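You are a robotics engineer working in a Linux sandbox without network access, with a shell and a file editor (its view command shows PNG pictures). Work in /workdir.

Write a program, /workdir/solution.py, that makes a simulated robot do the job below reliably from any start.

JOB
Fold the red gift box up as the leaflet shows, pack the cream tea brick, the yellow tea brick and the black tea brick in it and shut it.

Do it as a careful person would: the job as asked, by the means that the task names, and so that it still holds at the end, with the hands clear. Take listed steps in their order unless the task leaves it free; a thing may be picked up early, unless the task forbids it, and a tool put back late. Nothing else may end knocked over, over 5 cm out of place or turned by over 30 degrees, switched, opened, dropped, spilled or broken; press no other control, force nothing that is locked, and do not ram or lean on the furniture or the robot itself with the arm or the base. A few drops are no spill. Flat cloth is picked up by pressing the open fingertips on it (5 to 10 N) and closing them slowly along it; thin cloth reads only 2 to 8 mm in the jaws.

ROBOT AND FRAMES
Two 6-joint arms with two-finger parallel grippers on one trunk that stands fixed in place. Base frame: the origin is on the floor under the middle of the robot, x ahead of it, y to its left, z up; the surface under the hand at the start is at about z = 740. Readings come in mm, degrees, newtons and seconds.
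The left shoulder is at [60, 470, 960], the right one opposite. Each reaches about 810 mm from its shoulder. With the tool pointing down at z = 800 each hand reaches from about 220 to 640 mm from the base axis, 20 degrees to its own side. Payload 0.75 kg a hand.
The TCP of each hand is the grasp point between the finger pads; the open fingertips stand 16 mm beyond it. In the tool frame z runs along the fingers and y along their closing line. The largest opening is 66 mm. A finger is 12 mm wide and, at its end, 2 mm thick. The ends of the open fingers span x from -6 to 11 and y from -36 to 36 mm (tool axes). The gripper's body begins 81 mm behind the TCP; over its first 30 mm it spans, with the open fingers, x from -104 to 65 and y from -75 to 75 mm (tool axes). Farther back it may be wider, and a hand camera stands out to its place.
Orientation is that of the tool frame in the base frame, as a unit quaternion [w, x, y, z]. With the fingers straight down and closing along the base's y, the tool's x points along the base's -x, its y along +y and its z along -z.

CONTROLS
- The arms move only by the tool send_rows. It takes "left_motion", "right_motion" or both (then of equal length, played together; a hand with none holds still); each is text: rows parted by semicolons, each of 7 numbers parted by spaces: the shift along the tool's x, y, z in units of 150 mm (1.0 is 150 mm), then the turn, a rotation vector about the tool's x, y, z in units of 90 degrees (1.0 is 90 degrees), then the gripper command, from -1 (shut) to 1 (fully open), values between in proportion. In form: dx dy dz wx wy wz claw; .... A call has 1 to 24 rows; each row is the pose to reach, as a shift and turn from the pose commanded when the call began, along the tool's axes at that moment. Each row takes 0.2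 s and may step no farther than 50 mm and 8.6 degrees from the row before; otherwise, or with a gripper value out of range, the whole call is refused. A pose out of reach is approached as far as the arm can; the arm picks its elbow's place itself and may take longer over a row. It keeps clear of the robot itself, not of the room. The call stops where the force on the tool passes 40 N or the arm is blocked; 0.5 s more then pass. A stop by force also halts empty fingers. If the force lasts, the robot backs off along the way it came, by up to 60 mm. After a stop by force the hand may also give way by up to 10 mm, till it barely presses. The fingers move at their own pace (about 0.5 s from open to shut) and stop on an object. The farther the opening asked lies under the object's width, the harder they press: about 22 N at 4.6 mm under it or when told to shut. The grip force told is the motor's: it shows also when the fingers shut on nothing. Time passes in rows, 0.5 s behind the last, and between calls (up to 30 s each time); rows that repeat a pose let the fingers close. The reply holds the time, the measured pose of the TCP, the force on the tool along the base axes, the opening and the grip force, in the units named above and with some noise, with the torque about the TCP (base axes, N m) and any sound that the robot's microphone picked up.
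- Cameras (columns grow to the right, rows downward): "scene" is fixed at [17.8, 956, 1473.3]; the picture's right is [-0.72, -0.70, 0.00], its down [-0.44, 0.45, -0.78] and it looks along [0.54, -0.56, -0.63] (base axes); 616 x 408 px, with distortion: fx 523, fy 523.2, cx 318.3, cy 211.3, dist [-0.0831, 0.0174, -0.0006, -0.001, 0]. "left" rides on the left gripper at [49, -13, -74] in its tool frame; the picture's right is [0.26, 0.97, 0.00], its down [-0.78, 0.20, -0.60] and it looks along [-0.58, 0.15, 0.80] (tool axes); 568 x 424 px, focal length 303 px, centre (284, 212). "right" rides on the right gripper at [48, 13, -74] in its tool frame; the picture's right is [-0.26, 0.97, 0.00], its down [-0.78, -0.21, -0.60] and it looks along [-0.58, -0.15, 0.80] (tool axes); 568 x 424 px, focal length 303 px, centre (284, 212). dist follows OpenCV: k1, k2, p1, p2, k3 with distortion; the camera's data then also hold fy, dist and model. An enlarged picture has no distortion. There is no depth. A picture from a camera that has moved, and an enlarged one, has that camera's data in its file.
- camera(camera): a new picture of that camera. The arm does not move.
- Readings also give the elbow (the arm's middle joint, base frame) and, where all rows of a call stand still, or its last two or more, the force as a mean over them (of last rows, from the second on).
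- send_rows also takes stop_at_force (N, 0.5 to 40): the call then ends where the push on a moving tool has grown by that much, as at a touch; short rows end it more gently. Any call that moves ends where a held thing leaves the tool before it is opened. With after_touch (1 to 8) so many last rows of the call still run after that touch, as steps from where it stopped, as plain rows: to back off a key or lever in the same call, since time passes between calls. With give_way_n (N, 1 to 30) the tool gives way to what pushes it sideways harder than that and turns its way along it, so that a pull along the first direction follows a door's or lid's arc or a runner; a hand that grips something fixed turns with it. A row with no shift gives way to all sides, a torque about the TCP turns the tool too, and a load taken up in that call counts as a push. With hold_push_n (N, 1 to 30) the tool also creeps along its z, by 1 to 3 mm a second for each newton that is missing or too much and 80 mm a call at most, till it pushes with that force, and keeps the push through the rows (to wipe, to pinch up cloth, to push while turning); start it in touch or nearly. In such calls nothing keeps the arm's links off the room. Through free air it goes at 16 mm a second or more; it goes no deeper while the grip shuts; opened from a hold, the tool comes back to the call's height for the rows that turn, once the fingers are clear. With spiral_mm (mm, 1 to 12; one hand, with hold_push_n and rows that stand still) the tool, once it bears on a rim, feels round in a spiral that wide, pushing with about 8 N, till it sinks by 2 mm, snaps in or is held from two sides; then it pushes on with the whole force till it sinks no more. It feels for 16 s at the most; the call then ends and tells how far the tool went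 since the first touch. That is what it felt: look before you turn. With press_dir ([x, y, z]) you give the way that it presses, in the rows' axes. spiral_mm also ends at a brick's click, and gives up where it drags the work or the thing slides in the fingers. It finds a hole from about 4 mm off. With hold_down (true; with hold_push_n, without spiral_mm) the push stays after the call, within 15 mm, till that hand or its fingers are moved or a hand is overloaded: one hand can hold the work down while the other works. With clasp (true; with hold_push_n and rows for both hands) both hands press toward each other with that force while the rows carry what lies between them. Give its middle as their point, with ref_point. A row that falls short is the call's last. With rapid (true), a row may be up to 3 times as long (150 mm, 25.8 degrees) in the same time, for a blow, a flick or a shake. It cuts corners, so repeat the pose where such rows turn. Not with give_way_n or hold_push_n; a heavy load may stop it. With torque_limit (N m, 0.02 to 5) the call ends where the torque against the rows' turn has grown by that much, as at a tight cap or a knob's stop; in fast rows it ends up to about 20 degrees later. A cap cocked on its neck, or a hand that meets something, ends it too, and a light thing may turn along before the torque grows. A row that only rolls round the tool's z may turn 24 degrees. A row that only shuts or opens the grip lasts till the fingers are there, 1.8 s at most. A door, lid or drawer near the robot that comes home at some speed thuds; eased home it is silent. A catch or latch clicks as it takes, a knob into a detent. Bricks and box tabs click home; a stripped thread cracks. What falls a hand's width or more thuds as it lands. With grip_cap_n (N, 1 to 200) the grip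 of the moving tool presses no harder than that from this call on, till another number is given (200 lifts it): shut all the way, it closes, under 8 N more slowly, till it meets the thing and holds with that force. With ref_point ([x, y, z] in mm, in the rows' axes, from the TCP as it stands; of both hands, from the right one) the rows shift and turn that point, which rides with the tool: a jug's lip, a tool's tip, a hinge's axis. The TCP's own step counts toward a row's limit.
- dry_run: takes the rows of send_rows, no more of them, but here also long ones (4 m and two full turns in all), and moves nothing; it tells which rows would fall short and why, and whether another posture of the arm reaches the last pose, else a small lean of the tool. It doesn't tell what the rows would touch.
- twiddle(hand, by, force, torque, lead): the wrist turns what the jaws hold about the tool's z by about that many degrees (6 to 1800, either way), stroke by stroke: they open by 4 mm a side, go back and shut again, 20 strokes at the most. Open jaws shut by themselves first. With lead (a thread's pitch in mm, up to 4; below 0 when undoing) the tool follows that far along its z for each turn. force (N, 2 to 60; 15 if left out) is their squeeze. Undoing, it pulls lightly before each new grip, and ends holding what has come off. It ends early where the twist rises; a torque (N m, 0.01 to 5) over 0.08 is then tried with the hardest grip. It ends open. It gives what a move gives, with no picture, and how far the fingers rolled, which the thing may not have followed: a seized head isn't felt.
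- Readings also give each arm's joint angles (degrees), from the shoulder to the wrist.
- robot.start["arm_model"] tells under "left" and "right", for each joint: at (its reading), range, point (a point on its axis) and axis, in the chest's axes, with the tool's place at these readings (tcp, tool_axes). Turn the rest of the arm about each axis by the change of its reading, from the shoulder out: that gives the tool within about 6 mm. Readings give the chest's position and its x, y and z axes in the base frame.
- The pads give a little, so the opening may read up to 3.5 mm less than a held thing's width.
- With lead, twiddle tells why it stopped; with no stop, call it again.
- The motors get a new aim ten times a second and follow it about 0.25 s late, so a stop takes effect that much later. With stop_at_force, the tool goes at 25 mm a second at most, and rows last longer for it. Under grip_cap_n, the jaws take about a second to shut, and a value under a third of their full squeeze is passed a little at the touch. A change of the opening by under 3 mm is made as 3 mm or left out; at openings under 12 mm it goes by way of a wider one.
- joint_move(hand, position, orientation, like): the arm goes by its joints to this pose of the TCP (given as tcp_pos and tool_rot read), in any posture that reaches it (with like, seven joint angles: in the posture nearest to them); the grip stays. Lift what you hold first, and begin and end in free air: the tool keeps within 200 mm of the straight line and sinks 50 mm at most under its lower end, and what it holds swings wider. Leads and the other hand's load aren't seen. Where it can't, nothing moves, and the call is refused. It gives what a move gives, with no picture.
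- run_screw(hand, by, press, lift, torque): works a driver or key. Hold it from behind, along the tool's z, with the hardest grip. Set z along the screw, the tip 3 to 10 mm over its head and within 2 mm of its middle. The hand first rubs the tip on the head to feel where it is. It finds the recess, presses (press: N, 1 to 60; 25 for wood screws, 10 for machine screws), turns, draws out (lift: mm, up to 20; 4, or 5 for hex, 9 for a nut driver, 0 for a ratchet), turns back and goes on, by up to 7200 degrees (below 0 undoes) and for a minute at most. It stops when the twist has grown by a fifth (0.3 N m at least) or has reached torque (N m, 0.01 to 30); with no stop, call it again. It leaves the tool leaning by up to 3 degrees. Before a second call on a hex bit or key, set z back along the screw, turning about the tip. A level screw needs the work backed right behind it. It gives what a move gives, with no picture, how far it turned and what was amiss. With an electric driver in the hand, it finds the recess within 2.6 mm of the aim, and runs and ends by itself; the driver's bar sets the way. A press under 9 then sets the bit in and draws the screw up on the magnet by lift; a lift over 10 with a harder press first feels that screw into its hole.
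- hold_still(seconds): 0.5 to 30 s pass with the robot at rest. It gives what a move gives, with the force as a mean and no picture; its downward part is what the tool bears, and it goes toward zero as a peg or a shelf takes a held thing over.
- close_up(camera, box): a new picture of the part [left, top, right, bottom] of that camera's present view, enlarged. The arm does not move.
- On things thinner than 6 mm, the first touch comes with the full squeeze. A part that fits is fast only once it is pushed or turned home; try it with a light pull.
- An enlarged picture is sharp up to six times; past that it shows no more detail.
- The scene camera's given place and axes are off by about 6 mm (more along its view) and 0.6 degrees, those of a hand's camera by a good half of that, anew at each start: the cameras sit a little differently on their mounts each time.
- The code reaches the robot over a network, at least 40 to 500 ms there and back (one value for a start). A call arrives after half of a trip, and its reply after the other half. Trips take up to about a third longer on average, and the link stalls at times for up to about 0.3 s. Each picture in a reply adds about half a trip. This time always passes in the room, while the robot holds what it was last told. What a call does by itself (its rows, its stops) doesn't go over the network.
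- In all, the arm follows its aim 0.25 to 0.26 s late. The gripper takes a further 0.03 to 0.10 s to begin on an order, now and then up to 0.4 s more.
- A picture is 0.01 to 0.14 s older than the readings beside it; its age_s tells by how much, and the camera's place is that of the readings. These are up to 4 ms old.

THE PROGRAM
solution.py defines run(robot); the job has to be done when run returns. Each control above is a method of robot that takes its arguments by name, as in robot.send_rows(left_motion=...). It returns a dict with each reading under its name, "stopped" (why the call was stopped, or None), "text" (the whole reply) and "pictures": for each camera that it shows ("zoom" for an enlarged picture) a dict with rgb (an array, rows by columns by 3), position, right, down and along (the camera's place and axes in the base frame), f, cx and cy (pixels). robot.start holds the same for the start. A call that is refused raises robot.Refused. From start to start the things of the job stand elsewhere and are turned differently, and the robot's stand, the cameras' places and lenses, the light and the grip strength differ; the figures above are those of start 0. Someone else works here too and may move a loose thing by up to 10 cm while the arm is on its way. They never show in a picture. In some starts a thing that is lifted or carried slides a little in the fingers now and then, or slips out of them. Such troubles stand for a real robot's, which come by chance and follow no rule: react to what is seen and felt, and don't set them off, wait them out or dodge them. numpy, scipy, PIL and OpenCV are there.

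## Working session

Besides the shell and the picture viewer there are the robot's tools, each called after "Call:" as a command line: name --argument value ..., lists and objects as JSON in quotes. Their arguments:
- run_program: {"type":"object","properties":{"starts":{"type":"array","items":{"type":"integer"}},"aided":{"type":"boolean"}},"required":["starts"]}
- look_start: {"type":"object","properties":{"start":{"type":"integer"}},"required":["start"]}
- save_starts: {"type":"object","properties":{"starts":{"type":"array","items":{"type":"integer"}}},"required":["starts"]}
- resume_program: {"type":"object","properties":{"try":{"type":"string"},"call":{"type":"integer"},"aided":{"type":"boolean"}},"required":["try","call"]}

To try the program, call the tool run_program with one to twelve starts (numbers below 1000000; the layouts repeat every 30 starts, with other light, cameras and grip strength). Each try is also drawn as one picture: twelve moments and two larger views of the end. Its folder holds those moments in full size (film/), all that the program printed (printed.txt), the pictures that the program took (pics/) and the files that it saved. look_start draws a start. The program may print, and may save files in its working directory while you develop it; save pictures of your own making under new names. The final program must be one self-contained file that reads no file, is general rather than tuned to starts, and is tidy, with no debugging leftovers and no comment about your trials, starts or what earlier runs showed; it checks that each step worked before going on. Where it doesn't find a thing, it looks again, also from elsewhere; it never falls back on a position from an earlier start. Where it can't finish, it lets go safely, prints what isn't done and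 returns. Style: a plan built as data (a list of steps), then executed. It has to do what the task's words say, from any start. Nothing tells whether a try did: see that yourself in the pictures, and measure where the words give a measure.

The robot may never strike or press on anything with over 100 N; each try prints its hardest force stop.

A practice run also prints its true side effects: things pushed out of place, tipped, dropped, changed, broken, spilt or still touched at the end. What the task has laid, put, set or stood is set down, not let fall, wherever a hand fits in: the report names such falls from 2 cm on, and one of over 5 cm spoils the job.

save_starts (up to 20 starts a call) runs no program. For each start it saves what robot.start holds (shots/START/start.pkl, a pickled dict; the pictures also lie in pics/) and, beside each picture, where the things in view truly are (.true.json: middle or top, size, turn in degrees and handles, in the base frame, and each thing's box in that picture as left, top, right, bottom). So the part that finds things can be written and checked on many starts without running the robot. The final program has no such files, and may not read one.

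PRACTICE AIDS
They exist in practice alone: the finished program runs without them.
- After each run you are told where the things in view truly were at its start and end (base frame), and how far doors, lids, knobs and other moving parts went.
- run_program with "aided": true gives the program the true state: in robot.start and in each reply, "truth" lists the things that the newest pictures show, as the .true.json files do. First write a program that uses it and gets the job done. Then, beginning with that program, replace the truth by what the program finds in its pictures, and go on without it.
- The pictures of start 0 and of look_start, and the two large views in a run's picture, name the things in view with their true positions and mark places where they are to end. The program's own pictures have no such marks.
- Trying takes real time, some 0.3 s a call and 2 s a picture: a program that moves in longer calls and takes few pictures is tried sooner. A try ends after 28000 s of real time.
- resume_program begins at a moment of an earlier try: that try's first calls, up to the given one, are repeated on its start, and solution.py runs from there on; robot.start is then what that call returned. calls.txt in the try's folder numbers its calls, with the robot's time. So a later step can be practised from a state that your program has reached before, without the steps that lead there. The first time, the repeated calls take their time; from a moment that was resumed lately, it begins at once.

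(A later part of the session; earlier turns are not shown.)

```bash
cd /workdir && wc old/n_exp.py && cat old/n_exp.py | head -c 29000
```

```text
  653  2752 49354 old/n_exp.py
def sync(rig):
    """belief <- truth"""
    r=rig.robot; b=r.truth['red gift box']; be=rig.belief
    be.set_box(flat(*b['centre'][:2],b['yaw']),1,1)
    for f,a in r.angles().items(): be.set_fold(f,a,1)
    return be.box
def posture(B,toward,lean,closing):
    """toward, closing in box frame"""
    d=B[:3,:3]@unit(np.r_[toward,0][:3]); z=rot(np.cross(UP,d),lean)@-UP
    return axes(z,B[:3,:3]@np.r_[closing,0][:3])
def flipbest(rig,h,R,p):
    return best(rig,h,pose(R,p-R@TIP))[:3,:3]
def at(R,p,point=TIP): return pose(R,p-R@point)
def finger(R,d,w):
    """tool point: inner tip edge of the finger that lies toward d"""
    return TIP+[0,np.sign(R[:,1]@d)*w/2,0]
def travel(rig,h,T,opening=None,high=110):
    arm=rig.arms[h]; now=rig.belief.tool(h,arm.sent); z=rig.belief.table+high
    up=lambda A: lift(A,max(z-apply(A,TIP)[2],0))
    if apply(now,TIP)[2]<z-1: rig.go(h,up(now),speed=20)
    rig.swing(h,up(T),opening=opening); rig.go(h,T,speed=16)
def park(rig,h,high=110):
    s=1 if h=='left' else -1
    travel(rig,h,at(axes(-UP,[0,1,0]),np.array([330,s*330,rig.belief.table+max(high,200)])),high=high)
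def hold(rig,h,spot,toward,lean=25,f=18,high=110,closing=None):
    B=rig.belief.box; p=apply(B,spot); R=flipbest(rig,h,posture(B,toward,lean,toward if closing is None else closing),p); T=at(R,p)
    travel(rig,h,lift(T,8),opening=0,high=high); rig.go(h,T,T,push=[-f/2*UP,-f*UP])
def unhold(rig,h,up=70):
    T=rig.belief.tool(h,rig.arms[h].sent); rig.go(h,pose(None,-up*T[:3,2])@T)
def pinch_ear(rig,h,s):
    B=rig.belief.box; u,v=s*B[:3,0],B[:3,1]; arm=rig.arms[h]
    inner=apply(B,(s*97,76,.5)); w=52; ax=np.cross(UP,u)
    T0=best(rig,h,hand_pose(inner+u*w/2,-UP,u)); T=about(inner,ax,2.5)@T0
    travel(rig,h,lift(T,6),opening=w); rig.go(h,T,push=-4*UP)
    rig.go(h,T,T,T,T,T,T,opening=0,push=-4*UP,cap=10)
    T=lift(T0,-2.5); rig.go(h,T,push=-5*UP); st(rig,h,'pinched')
    return T
def rock_side(rig,h,s,T,a=45):
    B=rig.belief.box; ax=np.cross(UP,s*B[:3,0]); piv=apply(B,(s*101.5,80,-1))
    rig.go(h,*[about(piv,ax,-b)@T for b in np.arange(5,a+1,5)],push=-4*UP,cap=18,speed=10); st(rig,h,'rocked')
    P=about(piv,ax,-18)@T
    rig.go(h,*[about(piv,ax,-b)@T for b in np.arange(a,17,-5)],P,speed=14); rig.go(h,lift(P,2),lift(P,4),opening=46,cap=200); rig.go(h,pose(None,-40*P[:3,2])@P)
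def sweep(rig,h,name,along,top,r,lean=35,w=30,k=.22,start=None,back=True,side_lean=0):
    be=rig.belief; P=PANELS[name]; F=be.box@panel_poses(be.angles)[P.parent]; arm=rig.arms[h]
    out=be.box[:3,:3]@P.out; piv=apply(F,P.pivot+along*P.axis); ax=F[:3,:3]@P.axis
    R=flipbest(rig,h,posture(be.box,P.out,lean,P.out),piv+r*out); pt=finger(R,out,w)
    def arc(a):
        M=rot(ax,a); p=piv+M@(r*out-MID*UP); p[2]=max(p[2],be.table+1.5); return at(R,p,pt)
    a0=be.angles[name] if start is None else start
    T=arc(0); far=pose(None,(P.length-r+10)*out)@T
    travel(rig,h,far,opening=w); rig.go(h,T,speed=6)
    s=np.arange(5,top+.1,5.)
    f=rig.force_through(h,[arc(a) for a in s],[rot(ax,a)@UP*k*44.5/r*max(min(a-a0,13+.42*(a-13)),0) for a in s],every=6,speed=8); st(rig,h,'top %s'%f)
    if back:
        s=np.arange(top,.58*(top-13)-12,-10)
        rig.go(h,*[arc(a) for a in s],push=[f*max(1-3*j/len(s),0) for j in range(len(s))],speed=12); rig.go(h,pose(None,20*out+50*UP)@arc(s[-1]),speed=16); st(rig,h,'rest')
def start_lift(rig,h,edge,out,path,G,lean=7,closing_lean=0,ft=4,steps=1):
    """edge, out in box frame; path: list of (inward, up)"""
    be=rig.belief; B=be.box; arm=rig.arms[h]; o=B[:3,:3]@np.r_[out,0]; p=apply(B,(*edge,0))
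    R=flipbest(rig,h,posture(B,out,lean,out),p); pt=finger(R,o,66)
    T=at(R,p+4*o,pt); travel(rig,h,lift(T,7),opening=66); rig.go(h,T,T,push=[-4*UP,-9*UP])
    dz=(apply(arm.tool,pt)-p)[2]; T=lift(T,dz); st(rig,h,'down %.1f'%dz)
    rig.go(h,T,T,T,T,T,opening=0,push=-9*UP-G*.7*o,cap=G); st(rig,h,'closed')
    for part in np.array_split(np.array(path),steps):
        rig.go(h,*[pose(None,-a*o+b*UP)@T for a,b in part],push=[-G*o+UP*ft*min(b/15,1) for a,b in part],speed=6); st(rig,h,'lifted')
    P=be.tool(h,arm.sent); rig.go(h,pose(None,8*o)@P,pose(None,12*o+10*UP)@P,opening=[66,66],cap=200); st(rig,h,'released')
def side_path(top): return [(44.5*(1-np.cos(a)),44.5*np.sin(a)) for a in np.radians(np.arange(2.5,top+1,2.5))]
def duo(rig,h,poses,pushes,o=None,N=22,share=.6,opening=None,**opt):
    """one row per pose; holder o counters the horizontal push"""
    pushes=np.broadcast_to(pushes,(len(poses),3))
    tr={h:rig.track(h,poses,opening=opening,push=pushes,speed=999)}
    if o:
        H=rig.belief.tool(o,rig.arms[o].sent); c=-share*pushes*[1,1,0]
        c*=np.minimum(1,.35*N/(np.linalg.norm(c,axis=1,keepdims=True)+1e-9))
        tr[o]=rig.track(o,[H]*len(poses),push=c-N*UP,speed=999)
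    return rig.play(tr,**opt)
def pry(rig,h,o,edge,out,path,F=14,lean=20,steps=1,N=22,w=66,closing=None):
    """edge, out in box frame; path: list of (inward, up, direction of push in deg below horizontal, f across)"""
    be=rig.belief; arm=rig.arms[h]
    T=hover(rig,h,bpose(rig,h,out,lean,out,np.r_[edge,0]+3*np.r_[out,0],w,out),w); B=be.box; d=B[:3,:3]@np.r_[out,0]; p=apply(B,(*edge,0))
    R=T[:3,:3]; pt=finger(R,d,w); rig.go(h,lift(T,6)); duo(rig,h,[T,T],[-4*UP,-9*UP],o,N)
    dz=(apply(arm.tool,pt)-p)[2]; T=at(R,p+dz*UP,pt); st(rig,h,'down %.1f'%dz)
    duo(rig,h,[T]*4,[-9*UP-F*s*d for s in(.3,.6,1,1.2)],o,N); st(rig,h,'pushed')
    for part in np.array_split(np.array(path),steps):
        duo(rig,h,[pose(None,-a*d+b*UP)@T for a,b,_,_ in part],[rot(np.cross(d,UP),t)@(-F*d+f*UP) for _,_,t,f in part],o,N); st(rig,h,'lifted')
    P=be.tool(h,arm.sent); duo(rig,h,[pose(None,s*d)@P for s in (4,10,18)],np.zeros(3),o,N); st(rig,h,'released')
def arc_path(L,top,k=.22,step=4): return [(L*(1-np.cos(np.radians(a))),L*np.sin(np.radians(a)),a,k*min(a,13+.42*(a-13))) for a in np.arange(0,top+1,step)]
def look(rig,h,show=False):
    be=rig.belief; v=rig.view(h); before=apply(inv(be.box),rig.arms[h].tip)
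    for k in be.at[h+' joints']: be.P[k,k]+=.1**2
    met,tried=be.see_box([v],(20,14,9,6,4,3))
    if show: overlay(rig,v)
    print('   look',h,int(met.sum()),int(tried.sum()),'shift',apply(inv(be.box),rig.arms[h].tip)-before)
def hover(rig,h,Tb,opening,up=18,high=110,show=False,back=(0,0,0)):
    """Tb in the box frame; returns the world pose after a look"""
    be=rig.belief; T=be.box@pose(None,up*UP+back)@Tb
    travel(rig,h,T,opening=opening,high=high); look(rig,h,show)
    return be.box@Tb
def bpose(rig,h,toward,lean,closing,p,w=0,fing=None):
    B=rig.belief.box; R=flipbest(rig,h,posture(B,toward,lean,closing),apply(B,p)); R=B[:3,:3].T@R
    return at(R,np.array(p,float),TIP if fing is None else finger(R,np.r_[fing,0][:3],w))
def crack(rig,h,s,f=20,cap=9,a=17):
    be=rig.belief; w=64
    Tb=about((s*87,0,3),(0,s,0),2.7)@bpose(rig,h,(s,0),0,(s,0),(s*87,0,2),w,(-s,0))
    T=hover(rig,h,Tb,w); B=be.box; inner=apply(B,(s*87,0,3)); u=s*B[:3,0]
    rig.go(h,lift(T,5)); rig.go(h,T,T,push=[-f/2*UP,-f*.8*UP]); rig.go(h,T,T,T,T,T,opening=0,push=-f*.8*UP,cap=cap); st(rig,h,'closed')
    P=about(inner,np.cross(UP,u),-a)@T
    rig.go(h,P,push=-f*UP-4*u,speed=10); st(rig,h,'rocked')
    P=lift(P,3); rig.go(h,P,P,P,opening=66,cap=200); rig.go(h,pose(None,-20*P[:3,2]+30*UP)@P); st(rig,h,'rest')
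def ear_pose(be,name,a,r=27,depth=17,side=None):
    P=PANELS[name]; up=PANELS[P.parent].out; z=-up; x=P.out*EARFLIP[0]
    R=np.column_stack([x,np.cross(z,x),z]); p=P.pivot+r*P.out+(19.8-depth)*up
    an=dict(be.angles); an[name]=a
    if side is not None: an[P.parent]=side
    return panel_poses(an)[name]@at(R,p)
def turn_ear(rig,h,name,top,k=3.3):
    be=rig.belief; a0=be.angles[name]; P=PANELS[name]
    o=rig.arms[other(h)]
    def score(f):
        EARFLIP[0]=f; Ts=[be.box@ear_pose(be,name,a) for a in (0,30,60,90,120,150)]; q=[rig.arms[h].chain.inverse(T) for T in Ts]
        room=min(r for _,r in q)-100*(abs(q[0][0][5]-q[-1][0][5])>180); gap=min(hand_gap(T,10,o.tool,0) for T in Ts); print(f,room,gap); return min(room*4,gap)
    EARFLIP[0]=max((1,-1),key=score)
    print(name,'room',[round(rig.arms[h].chain.inverse(be.box@ear_pose(be,name,a))[1]) for a in (0,50,100,150)],[round(rig.arms[h].chain.inverse(be.box@ear_pose(be,name,a))[0][5]) for a in (0,50,100,150)])
    hover(rig,h,ear_pose(be,name,a0),26,up=32,show=True)
    B=be.box; T=B@ear_pose(be,name,a0); rig.go(h,T); rig.go(h,T,T,opening=0,cap=200); st(rig,h,'pinched')
    rig.go(h,*[B@ear_pose(be,name,a) for a in np.arange(a0,top,7)],B@ear_pose(be,name,top),speed=30); st(rig,h,'top')
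    rig.go(h,*[B@ear_pose(be,name,a) for a in np.linspace(top,top-62,9)],speed=30); st(rig,h,'back')
    T=B@ear_pose(be,name,top-62); rig.go(h,T,T,opening=22); rig.go(h,pose(None,-40*T[:3,2])@T); st(rig,h,'rest')
from scipy.spatial import ConvexHull
def planes_of(h): return np.unique(ConvexHull(h).equations.round(4),axis=0)
def cloud_of(h,step=18):
    H=ConvexHull(h); E={tuple(sorted((a,b))) for s in H.simplices for a in s for b in s if a!=b}
    return np.vstack([np.linspace(h[a],h[b],int(np.linalg.norm(h[a]-h[b])/step)+2) for a,b in E])
_hc={}
def hand_model(w):
    w=round(w)
    if w not in _hc:
        hs=[finger_hull(1,w),finger_hull(-1,w)]+HAND_BLOCKS
        _hc[w]=([planes_of(h) for h in hs],np.unique(np.vstack([cloud_of(h) for h in hs]).round(0),axis=0))
    return _hc[w]
def dist_pts(T,w,pts,parts=slice(None)):
    q=apply(inv(T),pts); return min((q@P[:,:3].T+P[:,3]).max(1).min() for P in hand_model(w)[0][parts])
def hand_gap(A,wa,B,wb): return min(dist_pts(A,wa,apply(B,hand_model(wb)[1])),dist_pts(B,wb,apply(A,hand_model(wa)[1])))
def panel_cloud(P,step=6):
    o=P.outline; e=np.vstack([np.linspace(o[k],o[(k+1)%len(o)],int(np.linalg.norm(o[k]-o[(k+1)%len(o)])/3)+2) for k in range(len(o))])
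    g=np.stack(np.meshgrid(np.arange(o[:,0].min(),o[:,0].max(),step),np.arange(o[:,1].min(),o[:,1].max(),step)),-1).reshape(-1,2)
    g=np.vstack([e,g[inside_outline(o,g)]]); return np.c_[g,np.full(len(g),MID)]
CLOUD={n:panel_cloud(P) for n,P in PANELS.items()}
def box_gaps(Tb,w,angles,below=12):
    ps=panel_poses(angles); g={n:dist_pts(Tb,w,apply(ps[n],c))-MID for n,c in CLOUD.items()}
    g['table']=apply(Tb,np.vstack(HAND_BLOCKS))[:,2].min()
    return {n:round(v) for n,v in g.items() if v<below}
def other(h): return 'left' if h=='right' else 'right'
EARFLIP=[1]
def wall_pose(be,name,along=0,depth=20,a=None,flip=1):
    P=PANELS[name]; z=-P.out; x=P.axis*flip; R=np.column_stack([x,np.cross(z,x),z]); p=P.pivot+along*P.axis+(P.length-depth)*P.out
    an=dict(be.angles)
    if a is not None: an[name]=a
    return panel_poses(an)[name]@at(R,p)
def carry_box(rig,h,name,G,along=0):
    be=rig.belief; ch=rig.arms[h].chain
    def score(f):
        q=[ch.inverse(blend(be.box,G,s)@wall_pose(be,name,along,flip=f)) for s in np.linspace(0,1,6)]
        return min(r for _,r in q)-100*(abs(q[0][0][5]-q[-1][0][5])>180)
    f=max((1,-1),key=score); Tb=wall_pose(be,name,along,flip=f); print('carry',score(f))
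    T=hover(rig,h,Tb,26,up=32); rig.go(h,T); rig.go(h,T,T,opening=0,cap=200); B=be.box
    rig.go(h,*[lift(blend(B,G,s)@Tb,2) for s in np.linspace(0,1,12)],speed=16); T=G@Tb; rig.go(h,T,push=-2*UP)
    be.set_box(G,2,2); rig.go(h,T,T,opening=22); rig.go(h,pose(None,-40*T[:3,2])@T)
def chain_path(top,step=.35):
    out=[]
    for f in np.arange(0,top,step):
        an={'front':5.6*f,'top':2.9*f,'inner':2.5*f}; p=apply(panel_poses(an)['inner'],(0,-156.8,0))
        out.append((p[1]+156.8,p[2],8*f,min(f,3)))
    return out
def tip_box(rig,h,name,along,crease,a=28,pre=12):
    be=rig.belief; ch=rig.arms[h].chain; C=PANELS[crease]
    def T0(f):
        T=wall_pose(be,name,along,flip=f,depth=18); return about(apply(T,TIP),C.axis,pre)@T
    def score(f):
        q=[ch.inverse(be.box@about(C.pivot,C.axis,-s)@T0(f)) for s in (0,a)]
        o=rig.arms[other(h)]
        return min(min(r for _,r in q)*4,min(hand_gap(be.box@about(C.pivot,C.axis,-s)@T0(f),5,o.tool,0) for s in (0,a)))
    f=max((1,-1),key=score); Tb=T0(f); print('tip',score(f))
    T=hover(rig,h,Tb,26,up=32); rig.go(h,T); rig.go(h,T,T,opening=0,cap=200); B=be.box
    rig.go(h,B@about(C.pivot,C.axis,-a/2)@Tb,B@about(C.pivot,C.axis,-a)@Tb,push=[2*UP,4*UP]); st(rig,h,'tipped'); snap(rig,'tipped',(0,-40,20),200)
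    rig.go(h,B@about(C.pivot,C.axis,-a/2)@Tb,T); rig.go(h,T,T,opening=22); rig.go(h,pose(None,-40*T[:3,2])@T); st(rig,h,'rest')
BOXES=np.array([[(b.min(0)+b.max(0))/2,(b.max(0)-b.min(0))/2] for b in HAND_BLOCKS])
def sdf_hand(q,w):
    """q (...,3) in the tool frame"""
    d=np.abs(q[...,None,:]-BOXES[:,0])-BOXES[:,1]; body=(np.linalg.norm(np.maximum(d,0),axis=-1)+np.minimum(d.max(-1),0)).min(-1)
    up=np.clip(16-q[...,2],0,97); y=np.abs(q[...,1])-w/2
    f=np.stack([np.maximum(-1.7-np.minimum(.35*up,26)-q[...,0],q[...,0]-8.1-np.minimum(.21*up,19))*.95,np.maximum(.09*up-y,(y-2-np.minimum(.43*up,26))*.92),np.maximum(q[...,2]-16,-81-q[...,2])],-1)
    return np.minimum(body,np.linalg.norm(np.maximum(f,0),axis=-1)+np.minimum(f.max(-1),0))
_cc={}
def coarse(w):
    w=round(w/4)*4
    if w not in _cc: _cc[w]=np.unique((np.vstack([cloud_of(h,30) for h in [finger_hull(1,w),finger_hull(-1,w)]+HAND_BLOCKS])/6).round(0),axis=0)*6
    return _cc[w]
def box_cloud(angles,skip=(),step=3):
    ps=panel_poses(angles); return np.vstack([apply(ps[n],c[::step]) for n,c in CLOUD.items() if n not in skip])
def hold_pose(spot,az,lean,roll):
    """box frame; the hand leans toward azimuth az; roll 0: it closes along the lean"""
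    d=np.array([np.cos(np.radians(az)),np.sin(np.radians(az)),0]); R=rot(np.cross(UP,d),lean)@axes(-UP,rot(UP,roll)@d)
    return at(R,np.array(spot,float))
def find_hold(ch,B,spots,work,clouds,azs=range(0,360,20),leans=(15,25,35,42),verbose=True):
    """work: [(box-frame pose, opening)] of the other hand; clouds: box points to keep clear of"""
    W=np.vstack([apply(T,coarse(w)) for T,w in work]); W=np.unique((W/8).round(),axis=0)*8; out=[]; hard=np.vstack(HAND_BLOCKS)
    for spot in spots:
        for az in azs:
            for lean in leans:
                for roll in range(0,360,45):
                    T=hold_pose(spot,az,lean,roll); room=ch.inverse(B@T)[1]
                    if room<6: continue
                    low=apply(T,hard)[:,2].min()
                    if low<18: continue
                    Ti=inv(T); g=sdf_hand(apply(Ti,W),0).min(); b=sdf_hand(apply(Ti,clouds),0).min() if g>0 else 0
                    out.append((min(g,45)+min(b,14)*2.5+min(room,20)*.7-lean*.25+min(low,35)*.3,spot,az,lean,roll,round(g),round(b),round(room),round(low)))
    out.sort(key=lambda x:-x[0])
    if verbose: print('hold',out[0][1:])
    return out
def hold2(rig,h,spot,az,lean,roll,f=22,high=110):
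    T=rig.belief.box@hold_pose(spot,az,lean,roll); travel(rig,h,lift(T,8),opening=0,high=high); rig.go(h,T,T,push=[-f/2*UP,-f*UP])
def two_tips(u,o,i,flip):
    """box-frame pose and opening with the outer fingertip at (v,z)=o and the inner one at i"""
    d=np.r_[0,np.subtract(i,o)]; y=unit(d); z=np.cross([-1,0,0],y); R=axes(z,y*flip)
    return at(R,np.r_[u,np.add(o,i)/2]),np.linalg.norm(d)
def crimp_path(u,flip,r=27):
    lean=np.radians(40); wide=62*np.array([np.cos(lean),np.sin(lean)]); out=[]
    def outer(a,r): p=apply(panel_poses({'front':a})['front'],(0,-61.5-r,0)); return np.array([p[1],max(p[2],1.5)])
    raise_=[(outer(a,43),outer(a,43)+wide) for a in np.arange(0,90.1,6)]
    def inner(top,inn): return apply(panel_poses({'front':90,'top':top,'inner':inn})['inner'],(0,-113.3-r,0))[1:]
    crimp=[]
    for top,inn,zo in ((0,55,43),(0,70,43),(0,85,43),(0,100,41),(0,115,38),(0,130,34),(0,142,31),(10,142,28),(25,137,25),(45,127,23),(62,118,23)):
        i=inner(top,inn); crimp.append((np.array([-63,min(zo,i[1])]),i))
    return [two_tips(u,o,i,flip) for o,i in raise_],[two_tips(u,o,i,flip) for o,i in crimp]
def sweep_poses(angles,name,along,r,lean,w,flip,turn=0):
    P=PANELS[name]; F=panel_poses(angles)[P.parent]; piv=apply(F,P.pivot+along*P.axis); ax=F[:3,:3]@P.axis; out=F[:3,:3]@P.out; n=F[:3,2]
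    R=posture(np.eye(4),rot(UP,turn)@P.out,lean,P.out*flip); pt=finger(R,P.out,w)
    def arc(a,dr=0):
        p=piv+rot(ax,a)@((r+dr)*out-MID*n); p[2]=max(p[2],1.5); return at(R,p,pt)
    return arc,(lambda a: rot(ax,a)@n)
def pick_flip(rig,h,f):
    """f(flip) -> box-frame poses"""
    B=rig.belief.box; ch=rig.arms[h].chain
    return max((1,-1),key=lambda s: min(min(ch.inverse(B@T)[1] for T in f(s)),20)-abs(ch.inverse(B@f(s)[0])[0][5])/20)
def sweep2(rig,h,name,top,r,along=0,lean=35,w=20,M=250,holder=None,back=True,begin=0):
    be=rig.belief; P=PANELS[name]; a0=be.angles[name]; an=dict(be.angles)
    flip=pick_flip(rig,h,lambda s:[sweep_poses(an,name,along,r,lean,w,s)[0](a) for a in (0,top)])
    arc,nrm=sweep_poses(an,name,along,r,lean,w,flip)
    if holder:
        o=other(h); spots,f=holder
        c=find_hold(rig.arms[o].chain,be.box,spots,[(arc(a),w) for a in np.linspace(begin,top,6)],box_cloud(an,('floor','front','back','lid')))[0]
        hold2(rig,o,*c[1:5],f=f)
    T=hover(rig,h,arc(begin,P.length-r+9),w); B=be.box; rig.go(h,T); rig.go(h,B@arc(begin),speed=6); st(rig,h,'under')
    s=np.r_[np.arange(begin+5,top,5.),top]
    f=rig.force_through(h,[B@arc(a) for a in s],[B[:3,:3]@nrm(a)*M/r*np.clip((a-a0)/(13+.7*a0),0,1) for a in s],every=6,speed=8); st(rig,h,'top %s'%f)
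    if back:
        s=np.arange(top,.58*(top-13)-12,-10)
        rig.go(h,*[B@arc(a) for a in s],push=[f*max(1-2*j/len(s),0) for j in range(len(s))],speed=12); rig.go(h,B@pose(None,20*P.out+40*UP)@arc(s[-1]),speed=16); st(rig,h,'rest')
def tip2(rig,h,name,along,presses,pre=12):
    be=rig.belief; ch=rig.arms[h].chain; o=other(h); first=True
    C=PANELS[presses[0][0]]
    def T0(f):
        T=wall_pose(be,name,along,flip=f,depth=18); return about(apply(T,TIP),C.axis,pre)@T
    f=pick_flip(rig,h,lambda f:[T0(f),about(C.pivot,C.axis,-30)@T0(f)]); Tb=T0(f)
    T=hover(rig,h,Tb,26,up=32); rig.go(h,T); rig.go(h,T,T,opening=0,cap=200); B=be.box
    for crease,a,spot,az in presses:
        C=PANELS[crease]; M=lambda s: about(C.pivot,C.axis,-a*s)
        c=find_hold(rig.arms[o].chain,B,[spot],[(M(s)@Tb,4) for s in (0,.5,1)],np.vstack([apply(M(s),box_cloud(be.angles,('front','top','inner') if az<0 else ('back','lid','flap'))) for s in (0,1)]),azs=[az-30,az,az+30])[0]
        hold2(rig,o,*c[1:5],f=18,high=110 if first else 12); first=False
        rig.go(h,B@M(.5)@Tb,B@M(1)@Tb,push=[2*UP,3*UP]); st(rig,h,'tipped')
        rig.go(h,B@M(.5)@Tb,T); unhold(rig,o,14)
    unhold(rig,o,50); rig.go(h,T,T,opening=22); rig.go(h,pose(None,-40*T[:3,2])@T); st(rig,h,'rest')
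def kw(a): return float(np.interp(a,[30,80],[40,16]))
def kink_poses(along,flip,r=34,lean=38):
    R=posture(np.eye(4),(0,-1),lean,(0,flip))
    def arc(a,dr=0):
        pt=finger(R,np.array([0,-1.,0]),kw(a))
        top=a/2 if a<26 else min(a-13,47) if a<60 else 47+(a-60)*.42
        M=panel_poses({'top':top,'inner':a-top})['inner']; p=apply(M,(along,-113.3-r-dr,0)); p[2]=max(p[2],1.5); return at(R,p,pt),M[:3,2]
    return arc
def kink(rig,h,top=128,along=22,at_v=-89):
    be=rig.belief; o=other(h); w=40; an=dict(be.angles)
    flip=pick_flip(rig,h,lambda s:[kink_poses(along,s)(a)[0] for a in (0,top)]); arc=kink_poses(along,flip)
    T=hover(rig,h,arc(0,22)[0],w); B=be.box; rig.go(h,T); rig.go(h,B@arc(0,1)[0],speed=6); st(rig,h,'under')
    c=find_hold(rig.arms[o].chain,B,[(u,at_v,1) for u in (-25,-10)],[(arc(a)[0],kw(a)) for a in np.linspace(0,top,6)],box_cloud(dict(an,front=0,top=.58*top,inner=.42*top),('floor','front','top','back','lid')),azs=range(60,150,15),leans=(35,42,48))[0]
    hold2(rig,o,*c[1:5],f=23); st(rig,h,'held')
    s=np.r_[np.arange(5,top,5.),top]
    for part in np.array_split(s,4):
        duo(rig,h,[B@arc(a)[0] for a in part],[B[:3,:3]@arc(a)[1]*(6+a/25) for a in part],o,25,opening=[kw(a) for a in part]); st(rig,h,part[-1]); st(rig,o)
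    snap(rig,'kinked',(0,-90,20),110)
    s=np.arange(top,45,-10); duo(rig,h,[B@arc(a)[0] for a in s],np.zeros(3),o,20,opening=[kw(a) for a in s]); rig.go(h,B@pose(None,(0,-25,20))@arc(s[-1])[0]); unhold(rig,o,30); st(rig,h,'rest')
def crimp_path(u,flip,top0,inn0,r=27):
    lean=np.radians(40); wide=62*np.array([np.cos(lean),np.sin(lean)])
    def outer(a,r): p=apply(panel_poses({'front':a})['front'],(0,-61.5-r,0)); return np.array([p[1],max(p[2],1.5)])
    raise_=[(outer(a,42),outer(a,42)+wide) for a in np.arange(0,90.1,6)]
    crimp=[]
    for total in np.r_[np.arange(top0+inn0-6,175,9),180]:
        s=(total-top0-inn0)/(180-top0-inn0); top=top0+(72-top0)*s
        i=apply(panel_poses({'front':90,'top':top,'inner':total-top})['inner'],(0,-113.3-r,0))[1:]
        crimp.append((np.array([-63,np.interp(total,[100,150,180],[43,31,i[1]])]),i))
    return [two_tips(u,o,i,flip) for o,i in raise_],[two_tips(u,o,i,flip) for o,i in crimp]
def crimp(rig,h):
    be=rig.belief; o=other(h); an=dict(be.angles); t0,i0=an['top'],an['inner']
    flip=pick_flip(rig,h,lambda s:[T for p in crimp_path(0,s,t0,i0) for T,w in p[::3]]); a,c=crimp_path(0,flip,t0,i0)
    print([(round(np.degrees(np.arccos(-T[2,2]))),round(w),round(rig.arms[h].chain.inverse(be.box@T)[1])) for T,w in c])
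    k=find_hold(rig.arms[o].chain,be.box,[(uu,v,1) for uu in (-40,0,40) for v in (15,30)],(a+c)[::2],box_cloud(an,('floor',)),azs=range(60,181,20))[0]
    hold2(rig,o,*k[1:5],f=24)
    T=hover(rig,h,pose(None,(0,-28,0))@a[0][0],62); B=be.box; v=B[:3,1]; rig.go(h,T); rig.go(h,B@a[0][0],speed=6); st(rig,h,'under')
    duo(rig,h,[B@T for T,w in a[1:]],[rot(B[:3,0],-6*j)@UP*(4+j*.25) for j in range(1,len(a))],o,24); st(rig,h,'raised'); snap(rig,'raised',(0,-60,20),110)
    rig.go(h,B@c[0][0],opening=c[0][1],push=7*v); st(rig,h,'over'); save(rig,'over')
    for part in np.array_split(np.arange(1,len(c)),4):
        duo(rig,h,[B@c[j][0] for j in part],[7*v-6*UP for j in part],o,24,opening=[c[j][1] for j in part]); st(rig,h,'crimp')
    T=B@c[-1][0]; rig.go(h,T,T,opening=0,push=3*v); st(rig,h,'shut'); snap(rig,'shut',(0,-60,20),110); save(rig,'shut')
def crimp_poses(flip,u=0,side=20):
    """(pose, opening) lists for raising the wall and for pressing the inner wall down"""
    def P(o,lean,w):
        R=rot((0,1,0),-side)@rot((1,0,0),lean)@axes(-UP,(0,flip,0))
        return at(R,np.r_[u,o],finger(R,np.array([0,-1.,0]),w)),w
    def outer(a,r): p=apply(panel_poses({'front':a})['front'],(0,-61.5-r,0)); return np.array([p[1],max(p[2],1.5)])
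    up=[P(outer(a,40),40,64) for a in np.arange(0,90.1,6)]
    down=[P((-63,z),l,w) for z,l,w in ((39,36,52),(38,30,44),(38,24,40),(37,18,38),(35,12,37),(32,7,36),(28,4,35),(24,2,34),(20,1,32),(17,0,28),(15,0,22),(15,0,16))]
    return up,down
def crimp2(rig,h,F=12):
    be=rig.belief; o=other(h); an=dict(be.angles)
    flip=pick_flip(rig,h,lambda s:[T for p in crimp_poses(s,0,0) for T,w in p[::3]]); a,c=crimp_poses(flip,0,0)
    k=find_hold(rig.arms[o].chain,be.box,[(0,v,1) for v in (15,)],a[::3]+c[:6],box_cloud(an,('floor','back','lid')),azs=range(60,121,15),leans=(35,42))[0]
    hold2(rig,o,*k[1:5],f=24)
    T=hover(rig,h,pose(None,(0,-32,0))@a[0][0],64); B=be.box; v=B[:3,1]; rig.go(h,T); rig.go(h,B@a[0][0],speed=6); st(rig,h,'under')
    duo(rig,h,[B@T for T,w in a[1:]],[rot(B[:3,0],-6*j)@UP*(4+j*.15) for j in range(1,len(a))],o,24); st(rig,h,'raised'); snap(rig,'raised',(0,-60,20),110); save(rig,'raised')
    for part,pv,pz in (([0,1,2],6,0),([3,4],4,F),([5,5],2,F)):
        duo(rig,h,[B@c[j][0] for j in part],pv*v-pz*UP,o,24,opening=[c[j][1] for j in part]); st(rig,h,'crimp')
    snap(rig,'half',(0,-60,20),110); unhold(rig,o,70); st(rig,h,'alone')
    for part in ([6,7],[8,9],[10,11]):
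        duo(rig,h,[B@c[j][0] for j in part],-F*UP*(1 if part[0]<10 else .5),opening=[c[j][1] for j in part]); st(rig,h,'crimp')
    T=B@c[-1][0]; rig.go(h,T,T,T,opening=0,push=-4*UP); st(rig,h,'shut'); snap(rig,'shut',(0,-60,20),110); save(rig,'shut')
    rig.go(h,T,T,opening=30); st(rig,h,'open'); rig.go(h,lift(T,80)); st(rig,h,'away'); snap(rig,'away',(0,-60,20),110)
def crimp_pose(i,flip,u=0,r=35):
    """i: how far the inner wall hangs below level"""
    c,s=np.cos(np.radians(i)),np.sin(np.radians(i)); inner=np.array([-54.7+r*c+1.5*s-np.interp(i,[0,50],[2,0]),46.5-r*s+1.5*c])
    lean=np.interp(i,[-30,0,20,45],[36,17,8,0]); v=np.interp(i,[0,50],[-65,-63])
    return two_tips(u,np.array([v,inner[1]-(inner[0]-v)*np.tan(np.radians(lean))]),inner,flip)
def crimp3(rig,h,F=10):
    be=rig.belief; o=other(h); an=dict(be.angles); arm=rig.arms[h]
    def raise_(a,flip):
        p=apply(panel_poses({'front':a})['front'],(0,-61.5-39,0))[1:]; p[1]=max(p[1],1.5)
        return two_tips(0,p,p+64*np.array([np.cos(.7),np.sin(.7)]),flip)
    flip=pick_flip(rig,h,lambda s:[raise_(0,s)[0]]+[crimp_pose(i,s)[0] for i in (0,45,90)]); a=[raise_(x,flip) for x in np.arange(0,85,6)]
    k=find_hold(rig.arms[o].chain,be.box,[(0,v,1) for v in (15,)],a[::3]+[crimp_pose(i,flip) for i in (-20,0,20)],box_cloud(an,('floor','back','lid')),azs=range(60,121,15),leans=(35,42))[0]
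    hold2(rig,o,*k[1:5],f=24)
    T=hover(rig,h,pose(None,(0,-32,0))@a[0][0],64); B=be.box; v=B[:3,1]; rig.go(h,T); rig.go(h,B@a[0][0],speed=6); st(rig,h,'under')
    duo(rig,h,[B@T for T,w in a[1:]],[rot(B[:3,0],-6*j)@UP*(4+j*.1) for j in range(1,len(a))],o,24); st(rig,h,'raised'); snap(rig,'raised',(0,-60,20),110); save(rig,'raised')
    def step(angles,push,o):
        P=[crimp_pose(i,flip) for i in angles]; duo(rig,h,[B@T for T,w in P],push,o,24,opening=[w for T,w in P])
        z=max(apply(inv(B)@arm.tool,TIP+[0,s*arm.width/2,0]).tolist()[1:] for s in (1,-1))[1]
        now=np.degrees(np.arcsin(np.clip((48-z)/35,-1,1))); st(rig,h,'aim %d now %d F %d'%(angles[-1],now,-push[2])); return now
    now=step([-30,-20,-10],5*v-2*UP,o)
    for n in range(14):
        aim=min(now+14,66); was=now
        now=step([aim,aim],v*np.interp(now,[-10,15],[5,0])-F*UP,o)
        F=min(F+3,24) if now<was+5 else F
        if o and now>12: snap(rig,'half',(0,-60,20),110); unhold(rig,o,70); o=None
        if now>55: break
    else: return
    T=B@crimp_pose(70,flip)[0]; rig.go(h,T,T,T,T,opening=0,push=-4*UP); st(rig,h,'shut'); snap(rig,'shut',(0,-60,20),110); save(rig,'shut')
    rig.go(h,T,T,opening=30); st(rig,h,'open'); rig.go(h,lift(T,80)); st(rig,h,'away'); snap(rig,'away',(0,-60,20),110)
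def crimp_pose(i,flip,u=0,r=32):
    """i: how far the inner wall hangs below level"""
    c,s=np.cos(np.radians(i)),np.sin(np.radians(i)); v=np.interp(i,[0,50],[-67,-63])
    inner=np.array([v+np.interp(i,[-40,0],[5,7.5])+r*c+1.5*s,np.interp(i,[-40,0],[51,46.5])-r*s+1.5*c])
    zo=np.interp(i,[-45,-20,0,20,45,90],[43,39,36,30,24,14.5])
    return two_tips(u,np.array([v,min(zo,inner[1])]),inner,flip)
def crimp4(rig,h,F=8):
    be=rig.belief; o=other(h); arm=rig.arms[h]; B=be.box; v=B[:3,1]; flip=np.sign((inv(B)@arm.tool)[1,1])
    def step(angles,push,o):
        P=[crimp_pose(i,flip) for i in angles]; duo(rig,h,[B@T for T,w in P],push,o,24,opening=[w for T,w in P])
        z=max(apply(inv(B)@arm.tool,TIP+[0,s*arm.width/2,0]).tolist()[1:] for s in (1,-1))[1]
        now=np.degrees(np.arcsin(np.clip((48-z)/32,-1,1))); st(rig,h,'aim %d now %d F %d'%(angles[-1],now,-push[2])); return now
    o_=np.array([-67,43.]); d=np.array([np.cos(.92),np.sin(.92)])
    P=[two_tips(0,o_,o_+w*d,flip) for w in (64,64,64,52,42,42)]; duo(rig,h,[B@T for T,w in P],5*v,o,24,opening=[w for T,w in P]); st(rig,h,'over')
    now=step([-45,-35,-25,-15,-5],4*v-5*UP,o)
    for n in range(14):
        aim=min(now+14,66); was=now
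        now=step([aim-7,aim,aim],v*np.interp(now,[-10,15],[4,0])-F*UP,o)
        F=min(F+3,24) if now<was+5 else F
        if o and now>15: snap(rig,'half',(0,-60,20),110); unhold(rig,o,70); o=None
        if now>55: break
    else: return
    T=B@crimp_pose(70,flip)[0]; rig.go(h,T,T,T,T,opening=0,push=-4*UP); st(rig,h,'shut'); snap(rig,'shut',(0,-60,20),110); save(rig,'shut')
    rig.go(h,T,T,opening=30); st(rig,h,'open'); rig.go(h,lift(T,80)); st(rig,h,'away'); snap(rig,'away',(0,-60,20),110)
def follow(rig,h,path,o=None,chunk=2,limit=22,within=3,tries=3,extra=None,tag='f'):
    """path: (pose, opening, push) in the box frame"""
    arm=rig.arms[h]; B=rig.belief.box; extra=np.zeros(3) if extra is None else extra
    for k in range(0,len(path),chunk):
        part=path[k:k+chunk]
        for n in range(tries):
            f=np.array([B[:3,:3]@p+extra for _,_,p in part]); f*=np.minimum(1,limit/(np.linalg.norm(f,axis=1,keepdims=True)+1e-9))
            if duo(rig,h,[B@T for T,_,_ in part],f,o,24,opening=[w for _,w,_ in part]): print('STOP')
            lag=apply(B@part[-1][0],TIP)-arm.tip; extra=f[-1]-B[:3,:3]@part[-1][2]+.7*rig.stiffness(h)@lag
            st(rig,h,'%s%d f%s lag%s'%(tag,k,(f[-1]@B[:3,:3])[1:].round(),(lag@B[:3,:3])[1:].round()))
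            if np.linalg.norm(lag)<within: break
            part=part[-1:]
    return extra
def crimp_pose(i,flip,u=0,r=31):
    """i: how far the inner wall hangs below level"""
    c,s=np.cos(np.radian
```

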